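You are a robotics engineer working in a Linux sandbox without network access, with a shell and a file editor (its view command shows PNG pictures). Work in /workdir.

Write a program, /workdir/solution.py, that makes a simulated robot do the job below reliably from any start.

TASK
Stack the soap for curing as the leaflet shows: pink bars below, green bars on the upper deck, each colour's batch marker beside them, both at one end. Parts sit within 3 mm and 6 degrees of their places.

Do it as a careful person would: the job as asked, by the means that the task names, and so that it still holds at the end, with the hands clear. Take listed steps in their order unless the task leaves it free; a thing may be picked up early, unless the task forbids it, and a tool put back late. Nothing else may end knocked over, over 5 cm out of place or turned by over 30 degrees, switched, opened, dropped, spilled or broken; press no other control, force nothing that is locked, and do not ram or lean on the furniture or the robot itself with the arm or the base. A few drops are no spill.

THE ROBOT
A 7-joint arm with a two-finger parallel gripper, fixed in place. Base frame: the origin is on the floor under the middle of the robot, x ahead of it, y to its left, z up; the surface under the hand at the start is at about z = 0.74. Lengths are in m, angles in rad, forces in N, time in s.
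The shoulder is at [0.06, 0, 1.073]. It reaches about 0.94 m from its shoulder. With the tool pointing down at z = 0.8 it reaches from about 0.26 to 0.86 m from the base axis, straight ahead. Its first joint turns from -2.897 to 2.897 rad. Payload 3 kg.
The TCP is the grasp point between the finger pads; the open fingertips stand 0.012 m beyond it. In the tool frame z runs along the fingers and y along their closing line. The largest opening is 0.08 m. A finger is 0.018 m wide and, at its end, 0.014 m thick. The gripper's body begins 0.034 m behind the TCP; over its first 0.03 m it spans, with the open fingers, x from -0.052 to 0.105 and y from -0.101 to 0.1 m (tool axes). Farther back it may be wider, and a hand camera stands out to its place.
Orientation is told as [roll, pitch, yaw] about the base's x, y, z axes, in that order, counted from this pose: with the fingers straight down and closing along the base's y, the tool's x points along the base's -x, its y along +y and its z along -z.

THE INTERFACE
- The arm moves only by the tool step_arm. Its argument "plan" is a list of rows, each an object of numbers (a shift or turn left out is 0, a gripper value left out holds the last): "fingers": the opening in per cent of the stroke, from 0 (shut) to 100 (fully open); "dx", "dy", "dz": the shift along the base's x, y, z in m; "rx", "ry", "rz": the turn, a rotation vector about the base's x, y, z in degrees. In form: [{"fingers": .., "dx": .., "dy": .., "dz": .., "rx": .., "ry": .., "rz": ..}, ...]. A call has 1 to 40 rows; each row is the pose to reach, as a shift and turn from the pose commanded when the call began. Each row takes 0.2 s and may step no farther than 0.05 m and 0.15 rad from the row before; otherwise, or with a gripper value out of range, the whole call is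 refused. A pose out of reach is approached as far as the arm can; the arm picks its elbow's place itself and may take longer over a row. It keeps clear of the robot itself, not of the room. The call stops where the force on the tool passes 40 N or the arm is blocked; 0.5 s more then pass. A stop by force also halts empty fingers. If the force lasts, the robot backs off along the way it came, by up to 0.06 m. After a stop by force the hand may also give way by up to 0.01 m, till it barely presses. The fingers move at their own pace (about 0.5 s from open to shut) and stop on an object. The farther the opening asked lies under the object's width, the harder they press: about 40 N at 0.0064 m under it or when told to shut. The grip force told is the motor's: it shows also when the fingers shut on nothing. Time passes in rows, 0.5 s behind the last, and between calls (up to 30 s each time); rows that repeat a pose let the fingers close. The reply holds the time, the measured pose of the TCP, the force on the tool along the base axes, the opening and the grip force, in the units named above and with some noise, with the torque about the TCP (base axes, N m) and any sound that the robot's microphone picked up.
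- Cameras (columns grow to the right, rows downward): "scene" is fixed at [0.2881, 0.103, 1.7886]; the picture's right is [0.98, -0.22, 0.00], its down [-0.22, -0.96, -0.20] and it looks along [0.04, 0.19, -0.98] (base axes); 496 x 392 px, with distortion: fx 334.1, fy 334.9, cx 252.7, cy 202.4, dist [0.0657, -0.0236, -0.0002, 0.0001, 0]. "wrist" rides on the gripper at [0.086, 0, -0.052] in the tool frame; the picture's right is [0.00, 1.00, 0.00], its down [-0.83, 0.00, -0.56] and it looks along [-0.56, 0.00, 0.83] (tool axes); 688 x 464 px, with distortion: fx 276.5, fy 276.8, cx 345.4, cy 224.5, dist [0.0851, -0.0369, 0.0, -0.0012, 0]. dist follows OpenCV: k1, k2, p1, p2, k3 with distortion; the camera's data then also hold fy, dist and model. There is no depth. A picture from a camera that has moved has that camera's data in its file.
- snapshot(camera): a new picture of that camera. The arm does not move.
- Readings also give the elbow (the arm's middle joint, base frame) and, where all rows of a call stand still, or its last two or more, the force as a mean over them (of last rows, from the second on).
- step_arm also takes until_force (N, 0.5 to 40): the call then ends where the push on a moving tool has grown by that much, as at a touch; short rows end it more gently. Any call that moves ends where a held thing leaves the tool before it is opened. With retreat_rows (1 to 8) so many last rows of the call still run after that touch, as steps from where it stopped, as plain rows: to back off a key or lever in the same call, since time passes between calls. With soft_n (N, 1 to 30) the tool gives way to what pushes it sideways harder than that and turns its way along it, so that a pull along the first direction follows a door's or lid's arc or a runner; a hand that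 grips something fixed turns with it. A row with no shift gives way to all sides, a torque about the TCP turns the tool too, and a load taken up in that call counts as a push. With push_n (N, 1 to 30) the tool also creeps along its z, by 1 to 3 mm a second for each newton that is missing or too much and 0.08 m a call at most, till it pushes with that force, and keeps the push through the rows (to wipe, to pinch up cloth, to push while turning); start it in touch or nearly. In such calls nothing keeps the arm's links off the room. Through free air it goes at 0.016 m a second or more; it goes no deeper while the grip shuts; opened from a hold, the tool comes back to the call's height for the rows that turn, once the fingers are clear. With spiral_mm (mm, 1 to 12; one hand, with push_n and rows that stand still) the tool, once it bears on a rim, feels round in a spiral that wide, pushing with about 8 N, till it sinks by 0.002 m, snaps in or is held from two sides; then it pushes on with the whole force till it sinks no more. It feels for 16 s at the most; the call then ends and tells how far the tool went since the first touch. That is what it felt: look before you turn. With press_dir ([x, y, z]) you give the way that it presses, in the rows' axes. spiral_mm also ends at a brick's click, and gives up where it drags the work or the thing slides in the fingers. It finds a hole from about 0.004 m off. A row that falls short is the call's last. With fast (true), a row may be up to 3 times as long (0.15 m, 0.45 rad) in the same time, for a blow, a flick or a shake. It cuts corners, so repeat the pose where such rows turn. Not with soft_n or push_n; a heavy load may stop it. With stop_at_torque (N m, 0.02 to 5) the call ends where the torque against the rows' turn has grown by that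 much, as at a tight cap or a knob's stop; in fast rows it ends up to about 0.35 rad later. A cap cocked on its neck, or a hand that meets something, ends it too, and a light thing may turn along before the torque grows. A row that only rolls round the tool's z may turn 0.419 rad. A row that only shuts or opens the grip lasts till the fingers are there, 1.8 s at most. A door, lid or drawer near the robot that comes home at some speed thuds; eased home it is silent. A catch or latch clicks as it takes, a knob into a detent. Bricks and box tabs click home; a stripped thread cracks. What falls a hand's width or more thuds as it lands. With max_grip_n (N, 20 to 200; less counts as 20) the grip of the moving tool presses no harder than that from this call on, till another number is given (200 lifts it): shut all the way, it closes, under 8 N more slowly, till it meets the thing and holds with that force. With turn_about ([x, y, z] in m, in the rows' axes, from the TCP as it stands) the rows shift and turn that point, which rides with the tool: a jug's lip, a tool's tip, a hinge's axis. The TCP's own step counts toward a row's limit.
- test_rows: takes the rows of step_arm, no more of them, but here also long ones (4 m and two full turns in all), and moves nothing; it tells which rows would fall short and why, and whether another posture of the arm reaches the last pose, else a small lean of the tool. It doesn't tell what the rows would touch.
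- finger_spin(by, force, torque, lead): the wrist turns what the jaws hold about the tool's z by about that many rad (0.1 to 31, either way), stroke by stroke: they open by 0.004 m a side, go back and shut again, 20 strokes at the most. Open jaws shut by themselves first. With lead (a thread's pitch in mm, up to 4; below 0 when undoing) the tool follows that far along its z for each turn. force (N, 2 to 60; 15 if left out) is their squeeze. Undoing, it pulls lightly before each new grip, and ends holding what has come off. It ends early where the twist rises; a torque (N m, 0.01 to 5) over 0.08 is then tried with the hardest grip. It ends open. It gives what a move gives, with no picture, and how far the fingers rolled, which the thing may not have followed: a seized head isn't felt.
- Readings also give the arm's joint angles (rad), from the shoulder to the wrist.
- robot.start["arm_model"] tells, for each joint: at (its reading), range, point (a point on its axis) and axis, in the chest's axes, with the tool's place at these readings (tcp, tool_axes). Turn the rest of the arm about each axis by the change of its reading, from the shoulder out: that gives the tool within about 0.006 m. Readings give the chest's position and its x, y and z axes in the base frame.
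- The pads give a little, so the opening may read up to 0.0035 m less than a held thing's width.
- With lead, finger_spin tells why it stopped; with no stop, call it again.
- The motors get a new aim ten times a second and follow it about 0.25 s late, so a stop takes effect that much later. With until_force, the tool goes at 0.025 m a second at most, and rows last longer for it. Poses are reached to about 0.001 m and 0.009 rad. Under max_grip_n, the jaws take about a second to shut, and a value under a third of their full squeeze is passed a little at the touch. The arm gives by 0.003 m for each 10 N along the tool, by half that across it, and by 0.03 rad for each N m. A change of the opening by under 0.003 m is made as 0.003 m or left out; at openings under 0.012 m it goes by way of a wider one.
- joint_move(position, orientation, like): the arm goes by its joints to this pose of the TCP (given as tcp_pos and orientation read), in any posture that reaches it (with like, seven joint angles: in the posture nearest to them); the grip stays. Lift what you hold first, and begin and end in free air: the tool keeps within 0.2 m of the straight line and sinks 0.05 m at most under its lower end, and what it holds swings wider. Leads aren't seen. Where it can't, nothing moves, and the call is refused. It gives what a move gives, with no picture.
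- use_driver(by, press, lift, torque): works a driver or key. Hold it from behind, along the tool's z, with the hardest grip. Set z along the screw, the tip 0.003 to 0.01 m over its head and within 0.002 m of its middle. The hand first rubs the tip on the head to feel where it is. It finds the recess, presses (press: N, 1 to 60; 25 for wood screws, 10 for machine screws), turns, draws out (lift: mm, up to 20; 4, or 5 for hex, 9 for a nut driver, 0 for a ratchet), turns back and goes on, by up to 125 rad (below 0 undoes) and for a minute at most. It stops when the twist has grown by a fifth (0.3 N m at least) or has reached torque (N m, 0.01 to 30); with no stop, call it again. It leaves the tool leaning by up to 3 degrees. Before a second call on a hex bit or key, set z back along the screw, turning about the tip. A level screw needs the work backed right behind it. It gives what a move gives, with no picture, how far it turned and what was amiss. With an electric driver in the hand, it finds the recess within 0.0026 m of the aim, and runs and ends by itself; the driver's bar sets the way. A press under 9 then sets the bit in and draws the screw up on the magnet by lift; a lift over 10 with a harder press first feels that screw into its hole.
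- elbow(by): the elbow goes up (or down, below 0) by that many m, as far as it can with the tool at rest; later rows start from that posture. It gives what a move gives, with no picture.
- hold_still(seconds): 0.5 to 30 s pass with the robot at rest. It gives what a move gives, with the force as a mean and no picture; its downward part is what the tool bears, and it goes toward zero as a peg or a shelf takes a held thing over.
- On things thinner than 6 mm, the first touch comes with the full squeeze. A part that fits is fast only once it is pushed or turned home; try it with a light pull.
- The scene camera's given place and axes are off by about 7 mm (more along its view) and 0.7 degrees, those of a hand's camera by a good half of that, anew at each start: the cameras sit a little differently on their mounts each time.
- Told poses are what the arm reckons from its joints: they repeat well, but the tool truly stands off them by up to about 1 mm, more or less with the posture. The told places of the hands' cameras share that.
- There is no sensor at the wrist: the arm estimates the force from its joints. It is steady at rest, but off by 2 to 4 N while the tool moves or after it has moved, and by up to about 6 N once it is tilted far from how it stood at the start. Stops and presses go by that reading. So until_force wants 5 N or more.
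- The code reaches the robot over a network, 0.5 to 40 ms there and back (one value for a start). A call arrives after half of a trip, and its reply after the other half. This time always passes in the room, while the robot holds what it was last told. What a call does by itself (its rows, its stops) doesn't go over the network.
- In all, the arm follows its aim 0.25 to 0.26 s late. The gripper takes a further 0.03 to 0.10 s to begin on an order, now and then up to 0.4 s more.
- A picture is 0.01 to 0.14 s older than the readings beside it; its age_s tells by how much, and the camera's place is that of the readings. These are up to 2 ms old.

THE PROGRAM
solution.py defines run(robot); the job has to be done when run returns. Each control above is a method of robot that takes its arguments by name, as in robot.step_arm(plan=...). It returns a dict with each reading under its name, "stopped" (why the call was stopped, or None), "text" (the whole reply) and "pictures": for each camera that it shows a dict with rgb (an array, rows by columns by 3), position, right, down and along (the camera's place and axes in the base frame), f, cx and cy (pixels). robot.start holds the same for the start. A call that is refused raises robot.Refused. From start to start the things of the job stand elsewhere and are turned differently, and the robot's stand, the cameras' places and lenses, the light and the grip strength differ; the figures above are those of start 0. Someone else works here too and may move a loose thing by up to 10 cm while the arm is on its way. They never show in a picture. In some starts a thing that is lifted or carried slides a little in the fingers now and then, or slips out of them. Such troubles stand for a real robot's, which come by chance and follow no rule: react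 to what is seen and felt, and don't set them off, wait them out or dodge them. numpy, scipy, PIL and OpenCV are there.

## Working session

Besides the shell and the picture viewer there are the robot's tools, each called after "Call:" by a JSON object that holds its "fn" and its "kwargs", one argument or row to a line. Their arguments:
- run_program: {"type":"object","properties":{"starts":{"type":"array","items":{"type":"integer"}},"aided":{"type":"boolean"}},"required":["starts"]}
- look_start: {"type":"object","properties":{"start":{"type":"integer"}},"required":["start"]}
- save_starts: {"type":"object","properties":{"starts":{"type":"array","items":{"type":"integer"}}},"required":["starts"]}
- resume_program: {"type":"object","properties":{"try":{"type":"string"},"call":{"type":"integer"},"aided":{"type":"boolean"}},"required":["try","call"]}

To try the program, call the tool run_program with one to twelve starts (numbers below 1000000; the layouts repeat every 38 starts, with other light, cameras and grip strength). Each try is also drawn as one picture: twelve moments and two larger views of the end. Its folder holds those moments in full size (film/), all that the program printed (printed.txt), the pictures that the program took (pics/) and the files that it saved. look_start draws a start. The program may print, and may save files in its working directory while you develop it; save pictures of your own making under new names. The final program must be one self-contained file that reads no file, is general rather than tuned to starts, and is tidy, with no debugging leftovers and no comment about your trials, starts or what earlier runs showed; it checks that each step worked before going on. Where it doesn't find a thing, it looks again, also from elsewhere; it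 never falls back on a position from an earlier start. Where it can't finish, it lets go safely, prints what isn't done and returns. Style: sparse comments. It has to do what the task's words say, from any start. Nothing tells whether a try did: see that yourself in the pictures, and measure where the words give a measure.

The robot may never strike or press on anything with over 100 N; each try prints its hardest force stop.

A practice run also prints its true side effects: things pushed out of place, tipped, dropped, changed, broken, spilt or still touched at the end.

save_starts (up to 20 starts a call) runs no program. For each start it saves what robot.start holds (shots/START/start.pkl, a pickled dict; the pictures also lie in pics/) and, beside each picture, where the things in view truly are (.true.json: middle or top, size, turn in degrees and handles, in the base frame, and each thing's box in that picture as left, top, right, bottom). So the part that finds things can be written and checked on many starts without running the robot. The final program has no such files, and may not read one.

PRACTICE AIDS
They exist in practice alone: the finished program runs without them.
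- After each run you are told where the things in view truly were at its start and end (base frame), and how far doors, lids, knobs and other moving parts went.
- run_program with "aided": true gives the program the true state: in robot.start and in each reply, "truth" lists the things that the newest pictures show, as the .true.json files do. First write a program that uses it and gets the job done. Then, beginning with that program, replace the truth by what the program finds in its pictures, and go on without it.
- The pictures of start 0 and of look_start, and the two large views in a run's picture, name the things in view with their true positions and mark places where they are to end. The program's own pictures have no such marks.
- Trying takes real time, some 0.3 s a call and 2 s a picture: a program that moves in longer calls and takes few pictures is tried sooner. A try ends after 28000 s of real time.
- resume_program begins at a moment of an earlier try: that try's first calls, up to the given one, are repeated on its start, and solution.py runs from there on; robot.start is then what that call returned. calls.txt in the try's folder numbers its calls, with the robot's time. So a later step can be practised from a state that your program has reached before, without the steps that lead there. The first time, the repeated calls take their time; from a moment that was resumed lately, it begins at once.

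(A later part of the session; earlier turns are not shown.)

```bash
cd /workdir; cat src/c_arm.py src/d_plan.py
```

```text
# ---------------------------------------------------------------- the arm

FOLDED = 0.517


def read_pose(reply):
    T = shift(*reply["tcp_pos"])
    T[:3, :3] = Rotation.from_euler("xyz", reply["orientation"]).as_matrix()
    return T @ DOWN


class Kinematics:
    def __init__(self, start):
        model = start["arm_model"]
        chest = np.array(start["chest position"])
        self.at, self.range = np.array(model["at"]), np.array(model["range"])
        self.points = np.array(model["point"]) + chest
        self.axes = np.array(model["axis"]) / norm(model["axis"])[:, None]
        self.shoulder = self.points[0]
        self.tool = read_pose(start)
        wrist = apply(inv(self.tool), self.points[5])
        self.wrist_back, self.wrist_aside = -wrist[2], norm(wrist[:2])
        self.length = norm(self.points[3] - self.shoulder) + norm(self.points[5] - self.points[3])

    def slack(self, tools):
        """By how much the arm would be short of straight at each tool pose."""
        to = tools[..., :3, 3] - self.wrist_back * tools[..., :3, 2] - self.shoulder
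        along = (to * tools[..., :3, 2]).sum(-1)
        return self.length - np.hypot(along, np.sqrt((to ** 2).sum(-1) - along ** 2) - self.wrist_aside)

    def forward(self, q):
        R, t, points, axes = np.eye(3), np.zeros(3), [], []
        for point, axis, angle in zip(self.points, self.axes, q - self.at):
            points.append(R @ point + t)
            axes.append(R @ axis)
            R = R @ cv2.Rodrigues(axis * angle)[0]
            t = points[-1] - R @ point
        T = shift(*t)
        T[:3, :3] = R
        return T @ self.tool, np.array(points), np.array(axes)

    def split(self, T):
        """The tool's yaw, unwrapped to suit the last joint's range, and its lean in the yawed frame."""
        R = T @ DOWN
        w = Rotation.from_matrix(R[:3, :3]).as_quat()
        yaw = 2 * np.arctan2(w[2], w[3])
        middle = self.bearing(T) - self.range[6].mean()
        return middle + wrap(yaw - middle), rotvec(turn(z=-yaw) @ R)

    def bearing(self, T):
        return np.arctan2(T[1, 3] - self.shoulder[1], T[0, 3] - self.shoulder[0])

    def solve(self, T):
        """Joint places and axes of an elbow-up posture for a tool pose, or None where it is out of comfortable reach."""
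        if not 0.001 < self.slack(T) < FOLDED:
            return None
        bearing = self.bearing(T)
        q = np.array([bearing, 0.3, 0, 1.9, 0, 0.9, bearing - self.split(T)[0]])
        low = np.maximum(self.range[:, 0] + 0.12, (-9, -9, -1.0, 0.55, -2.2, -9, -9))
        high = np.minimum(self.range[:, 1] - (0.12, 0.12, 0.12, -0.2, 0.12, 0.2, 0.12), (9, 9, 1.0, 9, 2.2, 9, 9))
        ease = np.array([1, 1, 0.1, 1, 1, 1, 1])
        for _ in range(30):
            now, points, axes = self.forward(q)
            error = np.r_[T[:3, 3] - now[:3, 3], 0.3 * cv2.Rodrigues(T[:3, :3] @ now[:3, :3].T)[0][:, 0]]
            if norm(error) < 7e-4:
                return points, axes
            J, weights = np.c_[np.cross(axes, now[:3, 3] - points), 0.3 * axes].T, ease
            for _ in range(2):
                move = weights * J.T.dot(np.linalg.solve(J * weights @ J.T + 1e-4 * np.eye(6), error))
                weights = ease * ~((q <= low) & (move < 0) | (q >= high) & (move > 0))
            q = np.clip(q + move / max(1, abs(move).max() / 0.5), low, high)
        return None

    def blend(self, A, B, shares):
        """The tool's turns at shares of the way from A to B, going round the way that the last joint allows."""
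        (yaw_a, lean_a), (yaw_b, lean_b) = self.split(A), self.split(B)
        return [turn(z=yaw_a + k * (yaw_b - yaw_a)) @ turn(*(lean_a + k * (lean_b - lean_a))) @ DOWN for k in shares]

    def sweep(self, A, B):
        (yaw_a, lean_a), (yaw_b, lean_b) = self.split(A), self.split(B)
        return np.hypot(yaw_b - yaw_a, norm(lean_b - lean_a))

    def between(self, A, B, stride=0.045, angle=0.13, least=1):
        """Poses from A (left out) to B."""
        way = B[:3, 3] - A[:3, 3]
        n = max(least, int(np.ceil(max(norm(way) / stride, self.sweep(A, B) / angle))))
        shares = np.arange(1, n + 1) / n
        return [shift(*(A[:3, 3] + k * way)) @ R for k, R in zip(shares, self.blend(A, B, shares))]


class Arm:
    def __init__(self, robot):
        self.robot = robot
        self.kinematics = Kinematics(robot.start)
        self.reply = robot.start
        self.aim = self.T

    @property
    def T(self):
        return read_pose(self.reply)

    @property
    def width(self):
        return self.reply["width"]

    def follow(self, poses, opening=None, **options):
        """Runs through the poses, one to a row. Returns why the arm stopped early, or None."""
        for k in range(0, len(poses), 20):
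            part, rows = poses[k:k + 20], []
            for T in part:
                values = np.r_[T[:3, 3] - self.aim[:3, 3], rotvec(T @ inv(self.aim)) / DEG]
                rows.append(dict(zip(("dx", "dy", "dz", "rx", "ry", "rz"), map(float, values))))
                if opening is not None:
                    rows[-1]["fingers"] = float(np.clip(opening / 0.0008, 0, 100))
            try:
                self.reply = self.robot.step_arm(plan=rows, **options)
            except self.robot.Refused as refusal:
                return str(refusal)
            # The commanded pose isn't told: it is tracked from the rows and, in free air, pulled toward the readings.
            error = inv(part[-1]) @ self.T
            distance, angle = apart(part[-1], self.T)
            if self.reply["stopped"] or distance > 0.008 or angle > 0.05:
                self.aim = self.T
                return self.reply["stopped"] or "out of reach"
            pull = 0 if options else 1 if distance > 0.002 or angle > 0.02 else 0.25
            self.aim = part[-1] @ step(pull * np.r_[error[:3, 3], rotvec(error)])
            if "leant on" in self.reply["text"]:
                return "the arm leant on something"
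        return None

    def lift_elbow(self):
        posture = self.kinematics.solve(self.T)
        if posture and norm(posture[0][3] - self.reply["elbow"]) > 0.03:
            try:
                self.reply = self.robot.elbow(by=0.2)
            except self.robot.Refused:
                pass

    def move(self, *goals, stride=0.045, rest=0, **options):
        poses = [self.aim]
        for goal in goals:
            poses += self.kinematics.between(poses[-1], goal, stride)
        return self.follow(poses[1:] + poses[-1:] * rest, **options)

    def grip(self, opening):
        aim = self.aim
        self.follow([aim], opening)
        self.aim = aim


# ---------------------------------------------------------------- clearance, grasps and routes

AMPLE, TIGHT = 0.025, 0.004
CORNERS = np.array(list(itertools.product((0, 1), repeat=3)))


def box_points(boxes, spacing):
    return np.array([p for spans in boxes for p in itertools.product(*(np.linspace(a, b, 2 + int((b - a) / spacing)) for a, b in spans))])


HAND_CORE = np.array([(*p, 1) for spans in hand_boxes(0)[10:] + (0.007, -0.007)
                      for p in itertools.product(*(np.linspace(a, b, 2 + int((b - a) / 0.03)) for a, b in spans[:2]), spans[2, 1:])])


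def box_gaps(points, boxes):
    near = points[((points > boxes[..., 0].min(0) - AMPLE) & (points < boxes[..., 1].max(0) + AMPLE)).all(1)]
    outside = np.maximum(np.maximum(boxes[:, None, :, 0] - near, near - boxes[:, None, :, 1]), 0)
    return np.sqrt((outside ** 2).sum(-1).min(1, initial=AMPLE ** 2))


# The tool's pose in the thing's frame and the room that the thing takes between the fingers, before and after they shut.
Grasp = namedtuple("Grasp", "before span after width cost")


class Place:
    """Where a thing can stand: equally good poses on a support, into which it sinks by `depth`."""

    def __init__(self, support, pose, depth, yaws=(0, 180), wants=None, cost=0.0):
        self.support, self.depth, self.wants, self.cost = support, depth, wants, cost
        self.poses = [pose @ turn(z=a * DEG) for a in yaws]

    @property
    def point(self):
        return (self.support.T @ self.poses[0])[:3, 3]


class Move(namedtuple("Move", "cost thing grasp place pose")):
    @property
    def goal(self):
        return self.place.support.T @ self.pose


def either(*values):
    return sorted({s * v for v in values for s in (-1, 1)}, key=abs)


def grasps(kind):
    """All ways of holding a kind of thing. A standing marker may be met askew: fingers on its faces straighten it."""
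    sides, all_round, square, ways = (90, -90), range(-180, 180, 15), [(0, 0)], []
    if kind == "bar":
        for y, z in itertools.product(either(0, 0.012, 0.024, 0.035), (0.007, 0.020, 0.032, 0.044, 0.057)):
            shallow = min(0.044 - abs(y), z, 0.064 - z) < 0.015
            ways.append((shift(0, y, z), sides, all_round, square, 0.026, 1.2 * shallow))
        ways += [(shift(x, y, 0.033) @ turn(y=90 * DEG), sides, all_round, square, 0.066, 0.5)
                 for x in (-0.005, 0.005) for y in (0, -0.02, 0.02, -0.032, 0.032)]
    elif kind == "marker":
        leaning, lying = either(0, 10, *range(20, 71, 5)), either(*range(40, 76, 5), 95)
        for y, z in [(0, 0.038)] + [(y, 0.043) for y in either(0, 0.011, 0.019)]:
            askew = list(itertools.product(either(0, 15, 30, 42) if abs(y) < 0.015 else either(0, 15), either(0, 16, 28)))
            ways.append((shift(0, y, z), sides, leaning, askew, 0.012, 40 * abs(y) + 60 * (z - 0.034)))
        for x, z in itertools.product(either(0, 0.008), (0.034, 0.040, 0.046)):
            askew = list(itertools.product(either(0, 10), either(0, 10)))
            ways.append((shift(x, 0, z), (0, 180), leaning, askew, 0.044, 80 * abs(x) + 60 * (z - 0.034)))
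        for x, z in itertools.product(either(0.006, 0.009), (0.040, 0.046)):
            ways.append((shift(x, 0, z), (0, 180), lying, square, 0.044, 80 * abs(x) + 60 * (z - 0.040)))
    elif kind == "post":
        ways += [(turn(z=a * DEG) @ shift(x, 0, 0.095), (0,), range(-90, 91, 15), square, 0.018, 100 * abs(x))
                 for x in (0, -0.0065, 0.0065) for a in range(0, 360, 30)]
    else:
        ways += [(shift(0, y, -0.0042), sides, (0,), square, 0.017, 100 * abs(y)) for y in either(0, 0.005)]
        ways += [(shift(0, 0, -0.002), sides, either(10, 20), square, 0.017, 1)]
    found = []
    for T, yaws, pitches, askew, width, cost in ways:
        for yaw, pitch in itertools.product(yaws, pitches):
            across, down = T @ turn(z=yaw * DEG), DOWN @ turn(y=pitch * DEG)
            if box_gaps(apply(inv(across @ down), SHAPES[kind].cloud[::3]), hand_boxes(width)[10:]).min() > 0.006:
                for twist, roll in askew:
                    before = across @ turn(z=twist * DEG) @ turn(x=roll * DEG) @ down
                    span = 2 * abs(apply(inv(before), SHAPES[kind].solids[0].corners)[:, 1]).max() if twist or roll else width
                    extra = (0.5 + abs(twist) / 20) * bool(twist) + (roll / 11) ** 2
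                    found.append(Grasp(before, span, across @ down if extra else before, width, cost + extra))
    return found


GRASPS = {kind: grasps(kind) for kind in ("bar", "marker", "post", "deck")}


class Space:
    """The free room among things, above the table and before the wall behind it."""

    def __init__(self, things, table, kinematics, barred=()):
        self.things, self.clouds = things, [t.cloud for t in things]
        self.bounds = np.array([(c.min(0), c.max(0)) for c in self.clouds]).reshape(-1, 2, 3)
        self.table, self.kinematics, self.barred = table, kinematics, barred
        self.rated = {}
        self.relief, cloud = np.full((200, 200), TABLE + 0.007), np.vstack(self.clouds)
        np.maximum.at(self.relief, self.cells(cloud), cloud[:, 2])

    def cells(self, points):
        index = ((points - self.table.T[:3, 3]) / 0.008 + 100).astype(int).clip(0, 199)
        return index[..., 0], index[..., 1]

    def near(self, points, reach):
        low, high = points.min(0) - reach, points.max(0) + reach
        met = ((self.bounds[:, 0] < high) & (self.bounds[:, 1] > low)).all(1)
        cloud = np.vstack([c for c, m in zip(self.clouds, met) if m] + [np.zeros(3)])
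        return cloud[cloud[:, 2] > low[2]]

    def gaps(self, T, boxes, floor=TABLE):
        corners = apply(T, boxes[:, np.arange(3), CORNERS])
        lowest = corners[..., 2].min(1)
        to_wall = self.table.half[1] + 0.015 - apply(inv(self.table.T), corners)[..., 1].max(1)
        return np.min([box_gaps(apply(inv(T), self.near(corners.reshape(-1, 3), AMPLE)), boxes), lowest - floor, to_wall], 0)

    def reaches(self, T):
        """Whether the arm can take this pose with its forearm and wrist clear."""
        posture = self.kinematics.solve(T)
        if posture is None or any(d < 0.02 and a < 0.25 for d, a in (apart(T, B) for B in self.barred)):
            return False
        joints, axes = posture
        balls = [(joints[5] - s * axes[4], 0.08) for s in (0, 0.08, 0.16, 0.24, 0.32)] + [(joints[6], 0.07)]
        # The forearm bulges to one side.
        balls += [(joints[5] - s * axes[4] + 0.08 * axes[5], 0.066) for s in (0, 0.06, 0.12, 0.17)]
        return all(p[2] - r > TABLE and (norm(self.near(p[None], r) - p) > r).all() for p, r in balls)

    def room(self, T, width, thing):
        """The room left when coming down to a tool pose round a thing, and the opening that leaves most."""
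        body, own, room = hand_boxes(0)[10:], thing.cloud[::2], AMPLE
        poses = [backed(T, rise) for rise in (0, 0.015, 0.035, 0.06)]
        for P in poses:
            room = min(room, self.gaps(P, body).min())
            if room < TIGHT:
                return room, None
        room = min(room, *(box_gaps(apply(inv(P), own), body).min() + 0.003 for P in poses[:3]))
        options = [(min(extra / 2, *(self.gaps(P, hand_boxes(width + extra)[:10]).min() for P in poses[:3])) + 0.003, width + extra)
                   for extra in (min(0.016, 0.08 - width), 0.010, 0.0045)]
        return min(room, max(options)[0]), max(options)[1]

    def rate(self, T, width, thing):
        """The cost of the narrowness round a tool pose, inf where the hand can't go there, and the opening to use."""
        key = (np.round(T, 4) + 0).tobytes(), width
        if key not in self.rated:
            room, opening = self.room(T, width, thing)
            fine = room >= TIGHT and self.reaches(T) and self.reaches(backed(T, 0.08))
            self.rated[key] = (max(0, 0.010 - room) / 0.004) ** 2 if fine else np.inf, opening
        return self.rated[key]

    def strain(self, tools, middles):
        """What leaning, stretching, turning the camera away and holding off the middle cost; inf where plainly blocked."""
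        lean = np.arccos(np.clip(-tools[..., 2, 2], -1, 1))
        slack = self.kinematics.slack(tools)
        out = tools[..., :2, 3] - self.kinematics.shoulder[:2]
        side = tools[..., :2, 1]
        turned = np.arctan2(-(out * side).sum(-1), out[..., 0] * side[..., 1] - out[..., 1] * side[..., 0])
        cost = (lean / 0.55) ** 2 + ramp(slack, 0.012, 0) + (turned / 3) ** 2 + (norm(tools[..., :2, 3] - middles[..., :2]) / 0.04) ** 2
        fine = (lean < 76 * DEG) & (abs(tools[..., 2, 1]) < 0.6) & (slack > 0.001) & (slack < FOLDED)
        core = (tools[fine, :3] @ HAND_CORE.T).transpose(0, 2, 1)
        fine[fine] = (core[..., 2] > self.relief[self.cells(core)]).all(1)
        return np.where(fine, cost, np.inf)

    def fits(self, thing, place, pose):
        there = thing.at(place.support.T @ pose)
        return not any(there.overlaps(t) for t in self.things if not t.done and t is not place.support)

    def move(self, thing, places, limit=np.inf, holding=None):
        """The cheapest way of bringing a thing to one of the places, or None."""
        targets = [(place, pose) for place in places for pose in place.poses if self.fits(thing, place, pose)]
        if not targets:
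            return None
        standing = thing.upright and thing.T[2, 3] < TABLE + 0.002
        ways, best = [holding] if holding else [g for g in GRASPS[thing.kind] if standing or g.before is g.after], None
        first = np.array([g.cost for g in ways], float)
        if not holding:
            first += self.strain(thing.T @ np.array([g.before for g in ways]), thing.centre)
        goals = np.array([place.support.T @ pose for place, pose in targets])
        middles = (goals @ np.append(thing.shape.centre, 1))[:, :3]
        for i in np.argsort(first):
            grasp = ways[i]
            if not first[i] < limit:
                break
            costs = first[i] + self.strain(goals @ grasp.after, middles) + [place.cost for place, _ in targets]
            if costs.min() < limit and not holding:
                costs += self.rate(thing.T @ grasp.before, grasp.span, thing)[0]
            for k in np.argsort(costs):
                if not costs[k] < limit:
                    break
                cost = costs[k] + self.rate(goals[k] @ grasp.after, grasp.width, thing.at(goals[k]))[0]
                if cost < limit:
                    limit, best = cost - 0.05, Move(cost, thing, grasp, *targets[k])
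        return best

    def allows(self, move):
        grasp, thing = move.grasp, move.thing
        return (self.fits(thing, move.place, move.pose) and self.rate(thing.T @ grasp.before, grasp.span, thing)[0] < np.inf
                and self.rate(move.goal @ grasp.after, grasp.width, thing.at(move.goal))[0] < np.inf)

    def route(self, A, B, opening, load=None):
        """Rows from A up, across and down to B, for the hand and a load (its shape and its pose in the hand), or None."""
        boxes, between = hand_boxes(opening), self.kinematics.between

        def gap(T, floor=TABLE, sag=0.0):
            hand = self.gaps(T, boxes, floor).min()
            return min(hand, self.gaps(shift(z=-sag) @ T @ load[1], load[0].boxes, floor).min()) if load else hand

        def in_front(T):
            return shift(*(-max(0, (inv(self.table.T) @ T)[1, 3] + 0.03) * self.table.T[:3, 1])) @ T

        def raised(T, height):
            return next(filter(self.reaches, (at_height(T, z) for z in np.arange(height, T[2, 3], -0.025))), T)

        halfway = between(A, B, 9, 9, 2)[0]
        centred = shift(*(apply(self.table.T, (0, -0.08, 0)) - halfway[:3, 3])) @ halfway
        for easing, height in itertools.product((9, 0.1), np.arange(max(A[2, 3], B[2, 3]), 1.25, 0.025)):
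            ends = [raised(T, height) for T in (A, B)]
            gaps = np.array([gap(T, TABLE + 0.06, 0.008) for T in ends])
            if gaps.min() < (0.018 if easing > 1 else 0.003):
                continue
            if not all(gap(T) > 0.0005 for P, Q in zip((A, B), ends) for T in between(P, Q, 0.02)):
                continue

            def clear(T):
                return gap(T, TABLE + 0.06, 0.008) > min(0.018, *(gaps - 0.002 + easing * norm(np.array(ends)[:, :3, 3] - T[:3, 3])))

            for vias in ([], [in_front(A), in_front(B)], [in_front(A), centred, in_front(B)]):
                stops = ends[:1] + [raised(T, height) for T in vias] + ends[1:]
                across = [T for P, Q in zip(stops, stops[1:]) for T in between(P, Q, 0.022, 0.1)]
                if all(clear(T) for T in across) and all(self.reaches(T) for T in across[::2]):
                    stops = [A] + stops + [B]
                    legs = [between(P, Q) for P, Q in zip(stops, stops[1:]) if max(apart(P, Q)) > 2e-4]
                    return [T for leg in legs for T in leg + leg[-1:]]
        return None

    def clear_heights(self, frame, spots, clouds):
        """For each cloud that rides with the tool, the lowest tool height at each spot (whole cells from a level frame)."""
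        cell, half = 0.004, 300
        ground = apply(inv(self.table.T) @ frame, level_grid((0, 0), half * cell, 0, cell).swapaxes(0, 1))
        relief, cloud = np.where(ground[..., 1] > self.table.half[1], 2.0, TABLE), np.vstack(self.clouds)
        np.maximum.at(relief, tuple(np.round(apply(inv(frame), cloud)[:, :2] / cell + half).astype(int).T), cloud[:, 2])
        relief = cv2.dilate(relief, cv2.getStructuringElement(cv2.MORPH_ELLIPSE, (7, 7))).astype(np.float32)
        flat, heights = np.array([len(relief), 1]), []
        for points in clouds:
            points = points[np.argsort(points[:, 2])] @ frame[:3, :3]
            offsets, lowest = np.unique(np.round(points[:, :2] / cell).astype(int) @ flat, return_index=True)
            under = relief.take(((spots + half) @ flat)[:, None] + offsets, mode="clip")
            heights.append((under - points[lowest, 2].astype(np.float32)).max(1))
        return np.array(heights, float)

    def low_route(self, A, B, opening, load):
        """Rows from A to B that keep a load low and away from the table's edges, where a fall does least harm, or None."""
        kinematics, boxes = self.kinematics, hand_boxes(opening)
        sweep = kinematics.sweep(A, B)
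        shares = np.linspace(0, 1, 2 + int(sweep / 0.2))
        turns = np.array(kinematics.blend(A, B, shares))
        frame = shift(*B[:2, 3]) @ turn(z=np.arctan2(B[1, 1], B[0, 1]))
        cells = np.argwhere(np.ones((141, 141))) - 70
        spots = apply(frame, np.c_[0.012 * cells, np.zeros(len(cells))])
        cells, spots = (a[self.table.holds(spots, -0.02)] for a in (cells, spots))
        hand, body = box_points(boxes, 0.012), apply(load[1], load[0].cloud)
        clouds = [np.vstack([apply(R, hand) - (0, 0, 0.018), apply(R, body) - (0, 0, 0.03)]) for R in turns]
        tools = np.repeat(turns[:, None], len(spots), 1)
        tools[..., :3, 3] = spots
        tools[..., 2, 3] = self.clear_heights(frame, 3 * cells, clouds)
        slack = kinematics.slack(tools)
        k, i = np.nonzero((slack > 0.003) & (slack < FOLDED - 0.005))
        if len(k) < 100:
            return None
        nodes, z = np.c_[k, cells[i]], tools[k, i, 2, 3]
        a, b = cKDTree(nodes).query_pairs(1.8, output_type="ndarray").T
        beside = z.copy()
        np.maximum.at(beside, np.r_[a, b], z[np.r_[b, a]])
        fall = (z + beside) / 2 + np.array([apply(R, body)[:, 2].min() for R in turns])[k] - TABLE
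        risk = (1 + (fall / 0.04) ** 2) * (1 + 4 * ramp(self.table.margin(spots)[i] - 0.6 * fall, 0.06, 0))
        lengths = norm((nodes[a] - nodes[b]) * (0.03, 0.012, 0.012)) + abs(z[a] - z[b])
        graph = sparse.coo_matrix((lengths * (risk[a] + risk[b]), (a, b)), (len(z), len(z)))
        ends = [np.r_[n, (inv(frame) @ T)[:2, 3] / 0.012] for n, T in ((0, A), (len(turns) - 1, B))]
        path, last = [norm(nodes - ends[0]).argmin()], norm(nodes - ends[1]).argmin()
        onward = sparse.csgraph.dijkstra(graph, False, last, True)[1]
        while onward[path[-1]] >= 0:
            path.append(onward[path[-1]])
        if norm(nodes[[path[0], path[-1]]] - ends).max() > 0.9:
            return None
        track = np.c_[shares[k], spots[i, :2], z][path[:1] + path + path[-1:]]
        track[:, 3] = ndimage.grey_closing(ndimage.maximum_filter1d(track[:, 3], 3), 11, mode="nearest")
        track[:, :3] = ndimage.gaussian_filter1d(track[:, :3], 1.2, 0, mode="nearest")
        track[[0, -1]] = [(n, *T[:2, 3], max(T[2, 3], track[-n, 3])) for n, T in ((0, A), (1, B))]
        moves = np.diff(track, axis=0)
        times = np.r_[0, np.cumsum(np.maximum(norm(moves[:, 1:]) / 0.03, abs(moves[:, 0]) * sweep / 0.12) + 1e-6)]

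        def poses(count):
            values = np.array([np.interp(np.linspace(0, times[-1], count + 1), times, column) for column in track.T])
            return [shift(*p) @ R for p, R in zip(values[1:].T, kinematics.blend(A, B, values[0]))]

        def gap(T):
            return min(self.gaps(T, boxes).min(), self.gaps(T @ load[1], load[0].boxes).min())

        across, least = poses(int(times[-1]) + 1), min(0.008, gap(A), gap(B)) - 0.003
        up, down = kinematics.between(A, across[0], 0.03), kinematics.between(across[-1], B, 0.03)
        if all(gap(T) > least for T in up + poses(2 * len(across)) + down) and all(self.reaches(T) for T in across):
            return up + across + across[-1:] + down + down[-1:]
        return None
```

```bash
cd /workdir; cat src/e_order.py src/dev.py; cat build.sh
```

```text
# ---------------------------------------------------------------- choosing the next move

ALL_ROUND = range(0, 360, 30)


class Planner:
    def __init__(self, things, table, kinematics):
        self.things, self.table, self.kinematics, self.barred = things, table, kinematics, []
        self.base, self.deck = (next(t for t in things if t.kind == kind) for kind in ("base", "deck"))

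        def level(rack, colour):
            # Every other slot comes first: without neighbours, a bar can be held farther down.
            return ([Place(rack, shift(HOLE_X, 0, -PEG), PEG, wants=("marker", colour))]
                    + [Place(rack, shift(x, 0, -SLOT_DEPTH), SLOT_DEPTH, wants=("bar", colour)) for x in SLOTS[[5, 3, 1, 4, 2, 0]]])

        posts = [Place(self.base, shift(x, y, -PEG), PEG, ALL_ROUND, ("post", "brown"))
                 for y in (HOLE_Y, -HOLE_Y) for x in (-HOLE_X, HOLE_X)]
        top = Place(self.base, shift(z=POST_BODY + DECK_HEIGHT), PEG, wants=("deck", "wood"))
        self.steps = [level(self.base, "pink"), posts, [top], level(self.deck, "green")]

    def missing(self):
        """The places that are still empty, step by step."""
        return [[p for p in places if not any(t.place is p for t in self.things)] for places in self.steps]

    def space(self, world, *without):
        return Space([t for t in world if t not in without], self.table, self.kinematics, self.barred)

    def direct(self, world, thing, places, limit=np.inf):
        return self.space(world, thing).move(thing, places, limit)

    def parking(self, thing, stance):
        """Places where a thing can wait in one of its resting poses: spare holes, or the roomiest spots on the table."""
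        others = [t for t in self.things if t is not thing]
        if thing.kind in ("marker", "post") and stance == 0:
            racks = [self.deck] * ((thing.colour == "green") == self.deck.done) + [self.base] * (thing.colour == "pink")
            holes = [(t, hole) for t in racks for hole in HOLES]
            holes += [(t, (x, 0, HOLDER_HEIGHT)) for t in others if t.kind == "holder" for x in (-0.048, 0, 0.048)]
            places = [Place(t, shift(x, y, z - PEG), PEG, ALL_ROUND) for t, (x, y, z) in holes if t.upright]
            return [p for p in places if all(t.distance(p.point[None] + (0, 0, 0.025)) > 0.01 for t in self.things)]
        local = level_grid((0, 0), 0.4, 0, 0.02).reshape(-1, 3)
        points, cloud = apply(self.table.T, local), np.vstack([t.cloud for t in others])
        room = np.min([t.distance(points + (0, 0, 0.01)) for t in others], 0).clip(0, 0.11)
        room -= 0.3 * np.maximum(0, abs(norm(points[:, :2] - self.kinematics.shoulder[:2]) - 0.52) - 0.14)
        room = np.minimum(room, self.table.margin(points) - 0.02)
        rests = [RESTS[thing.kind][stance][0] @ turn(z=a) for a in (0, np.pi)[:1 + bool(stance)]]
        places = []
        while room.max() > 0.03 and len(places) < 12:
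            k = room.argmax()
            place = Place(self.table, shift(*local[k]), 0, range(0, 360, 45), cost=1.5 * ramp(room[k], 0.1, 0.03))
            room[norm(points - points[k]) < 0.05] = 0
            near = cloud[norm(cloud - points[k]) < thing.shape.radius + 0.06]
            place.poses = [T @ S for T in place.poses for S in rests if thing.at(self.table.T @ T @ S).distance(near).min(initial=1) > 0.012]
            places += [place] if place.poses else []
        return places

    def park(self, world, thing, suits, stances=None, holding=None):
        """The cheapest move to a waiting place, in the handiest resting pose, at which the thing passes a test, or None."""
        space = self.space(world, thing)
        for stance in range(stances or (1 if thing.upright else len(RESTS[thing.kind]))):
            places = self.parking(thing, stance)
            for _ in range(8):
                move = space.move(thing, places, holding=holding)
                if move is None:
                    break
                if suits(thing.at(move.goal), stance):
                    return move
                places.remove(move.place)
        return None

    def start(self, world, thing, place, stances=None):
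        """The first move of bringing a thing to a place, if need be by way of stops in ever handier resting poses."""
        move, rest = self.direct(world, thing, [place]), [t for t in world if t is not thing]
        if move or stances == 0:
            return move
        return self.park(world, thing, lambda t, stance: self.start(rest, t, place, stance), stances)

    def make_way(self, thing, start):
        """A move that takes away something that keeps `start`, a function of the world, from finding a move."""
        loose = [t for t in self.things if t.kind in ("bar", "marker", "post") and t is not thing and not t.done]
        world = [t for t in self.things if t not in loose]
        move, blockers = start(world), []
        if move is None:
            return None
        for t in sorted(loose, key=lambda t: -norm(t.centre - thing.centre)):
            other = move if self.space(world + [t], thing).allows(move) else start(world + [t])
            if other:
                move, world = other, world + [t]
            else:
                blockers.append(t)

        def out_of_way(t, _):
            return not t.overlaps(thing.at(move.goal)) and self.space(world + [t], thing).allows(move)

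        return next(filter(None, (self.park(self.things, t, out_of_way) for t in blockers)), None)

    def look_ahead(self):
        """A move that saves a green thing from ending out of reach beside the finished rack."""
        deck = self.deck.at(self.base.T @ self.steps[2][0].poses[0])
        future = [deck] + [Thing("post", "brown", self.base.T @ p.poses[0]) for p in self.steps[1]]
        future += [t for t in self.things if t.kind not in ("post", "deck")]

        def easy(thing, world):
            place, limit = (self.steps[3][3], 3.8) if thing.kind == "bar" else (self.steps[3][0], 7)
            return self.direct(world, thing, [Place(deck, place.poses[0], place.depth)], limit)

        while gone := [t for t in future if t.colour == "green" and easy(t, future)]:
            future = [t for t in future if t not in gone]
        for thing in [t for t in future if t.colour == "green"]:
            def start(world):
                return self.park(world, thing, lambda t, _: easy(t, [other for other in future if other is not thing]))

            if move := start(self.things) or self.make_way(thing, start):
                return move
        return None

    def aside(self, held, grasp):
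        move = self.park(self.things, held, lambda *_: True, len(RESTS[held.kind]), grasp)
        if move is None:
            raise Failure(f"there is no room for putting down the {held}")
        return move

    def next_move(self, held, grasp):
        number, places = next((k, places) for k, places in enumerate(self.missing()) if places)
        if held:
            goals = [p for p in places if p.wants == held.sort][:1]
            return self.space(self.things, held).move(held, goals, holding=grasp) or self.aside(held, grasp)
        move = self.look_ahead() if number in (1, 2) else None
        if move:
            return move
        errands = [(place, [t for t in self.things if t.sort == place.wants and not t.done])
                   for k, place in enumerate(places) if place.wants not in [p.wants for p in places[:k]]]
        for place, things in errands:
            for thing in things:
                move = self.direct(self.things, thing, [place], move.cost - 0.05 if move else np.inf) or move
            if move:
                return move
        pairs = [(thing, place) for place, things in errands[::-1] for thing in things]
        for thing, place in pairs:
            if move := self.start(self.things, thing, place):
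                return move
        for thing, place in pairs:
            if move := self.make_way(thing, lambda world: self.start(world, thing, place)):
                return move
        raise Failure(f"there is no room or reach for moving the {errands[0][1][0]}")


# ---- development wrapper
import pickle as _pk, time as _tm
_LINES = []
DROP = {}
def _fmt(v):
    if isinstance(v, (float, np.floating)): return '%.2f' % v
    if isinstance(v, tuple) and len(v) == 2 and isinstance(v[0], float): return '%.1fmm/%.1f°' % (1000 * v[0], v[1] / DEG)
    if isinstance(v, (list, np.ndarray)): return '(' + ' '.join('%.1f' % x for x in v) + ')'
    return str(v)
def log(tag, thing, **kw):
    _LINES.append('[%d] %s %s ' % (len(_REC.log) - 1, tag, thing) + ' '.join(k + '=' + _fmt(v) for k, v in kw.items()))
_print = print
def print(*a):
    _LINES.append('[%d] ** ' % (len(_REC.log) - 1) + ' '.join(map(str, a))); _print(_LINES[-1][:200])
class _Rec:
    def __init__(s, robot):
        s._r = robot; s.start = robot.start; s.Refused = robot.Refused; s.log = [('start', {}, s._slim(robot.start))]; s.job = None
    def _slim(s, r):
        r = dict(r); r['pictures'] = {k: {a: (cv2.imencode('.png', b)[1] if a == 'rgb' else b) for a, b in p.items()} for k, p in r.get('pictures', {}).items()}
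        return r
    def _drop(s, kw):
        j, plan = s.job, kw['plan']
        if 'rng' not in s.__dict__: s.rng = np.random.default_rng(int(1e4 * abs(s.start['pictures']['wrist']['f'])))
        if not j.held or len(plan) < 6 or 'until_force' in kw or s.rng.random() > DROP.get(j.held.kind, 0): return None
        k = s.rng.integers(1, len(plan) - 1); rows = [dict(r) for r in plan[:k + 2]]
        for r in rows[k:]: r['fingers'] = min(100, (j.arm.width + 0.004) / 0.0008)
        r = s._r.step_arm(plan=rows); print('DROP', j.held, 'row', k, 'of', len(plan), np.round(r['tcp_pos'], 3))
        s._r.hold_still(seconds=0.5)
        r = s._r.step_arm(plan=[{'fingers': 0}]); r['stopped'] = 'the held thing left the tool' if r['width'] < 0.005 else 'dev'
        return r
    def __getattr__(s, name):
        def call(**kw):
            r = s._drop(kw) if name == 'step_arm' and DROP else None
            r = r or getattr(s._r, name)(**kw); s.log.append((name, kw, s._slim(r))); j = s.job
            if name == 'snapshot' and j:
                s.log[-1][2]['state'] = dict(things=[(t.kind, t.colour, t.T.copy(), t.done) for t in j.things], moves=j.moves, held=j.things.index(j.held) if j.held else None,
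                                             fix=j.fix, cast=j.cast, table=j.planner.table.T if j.planner else None)
            if r.get('stopped') and 'as much as was asked' not in r['stopped']: print('STOP', r['stopped'])
            for k in r:
                if 'sound' in k or 'hear' in k: _LINES.append('[%d] SOUND %s' % (len(s.log) - 1, r[k]))
            return r
        return call
_init = Job.__init__
def _new_init(self, robot):
    _init(self, robot); robot.job = self
Job.__init__ = _new_init
_run = run
def run(robot):
    global _REC
    _REC = rec = _Rec(robot); t0 = _tm.time()
    try: _run(rec)
    finally:
        _pk.dump(rec.log, open('log.pkl', 'wb')); open('log.txt', 'w').write('\n'.join(_LINES) + '\n')
        _print('%d calls, %d pictures, %.0f s, cpu %.0f s' % (len(rec.log), sum(e[0] == 'snapshot' for e in rec.log), _tm.time() - t0, _tm.process_time()))
cd /workdir/src; cat a_base.py b_find.py b_fit.py b_detect.py c_arm.py d_plan.py e_order.py f_job.py dev.py > ../solution.py; cd ..; python -c "import ast;ast.parse(open('solution.py').read())"; python -m pyflakes solution.py 2>/dev/null | head
```

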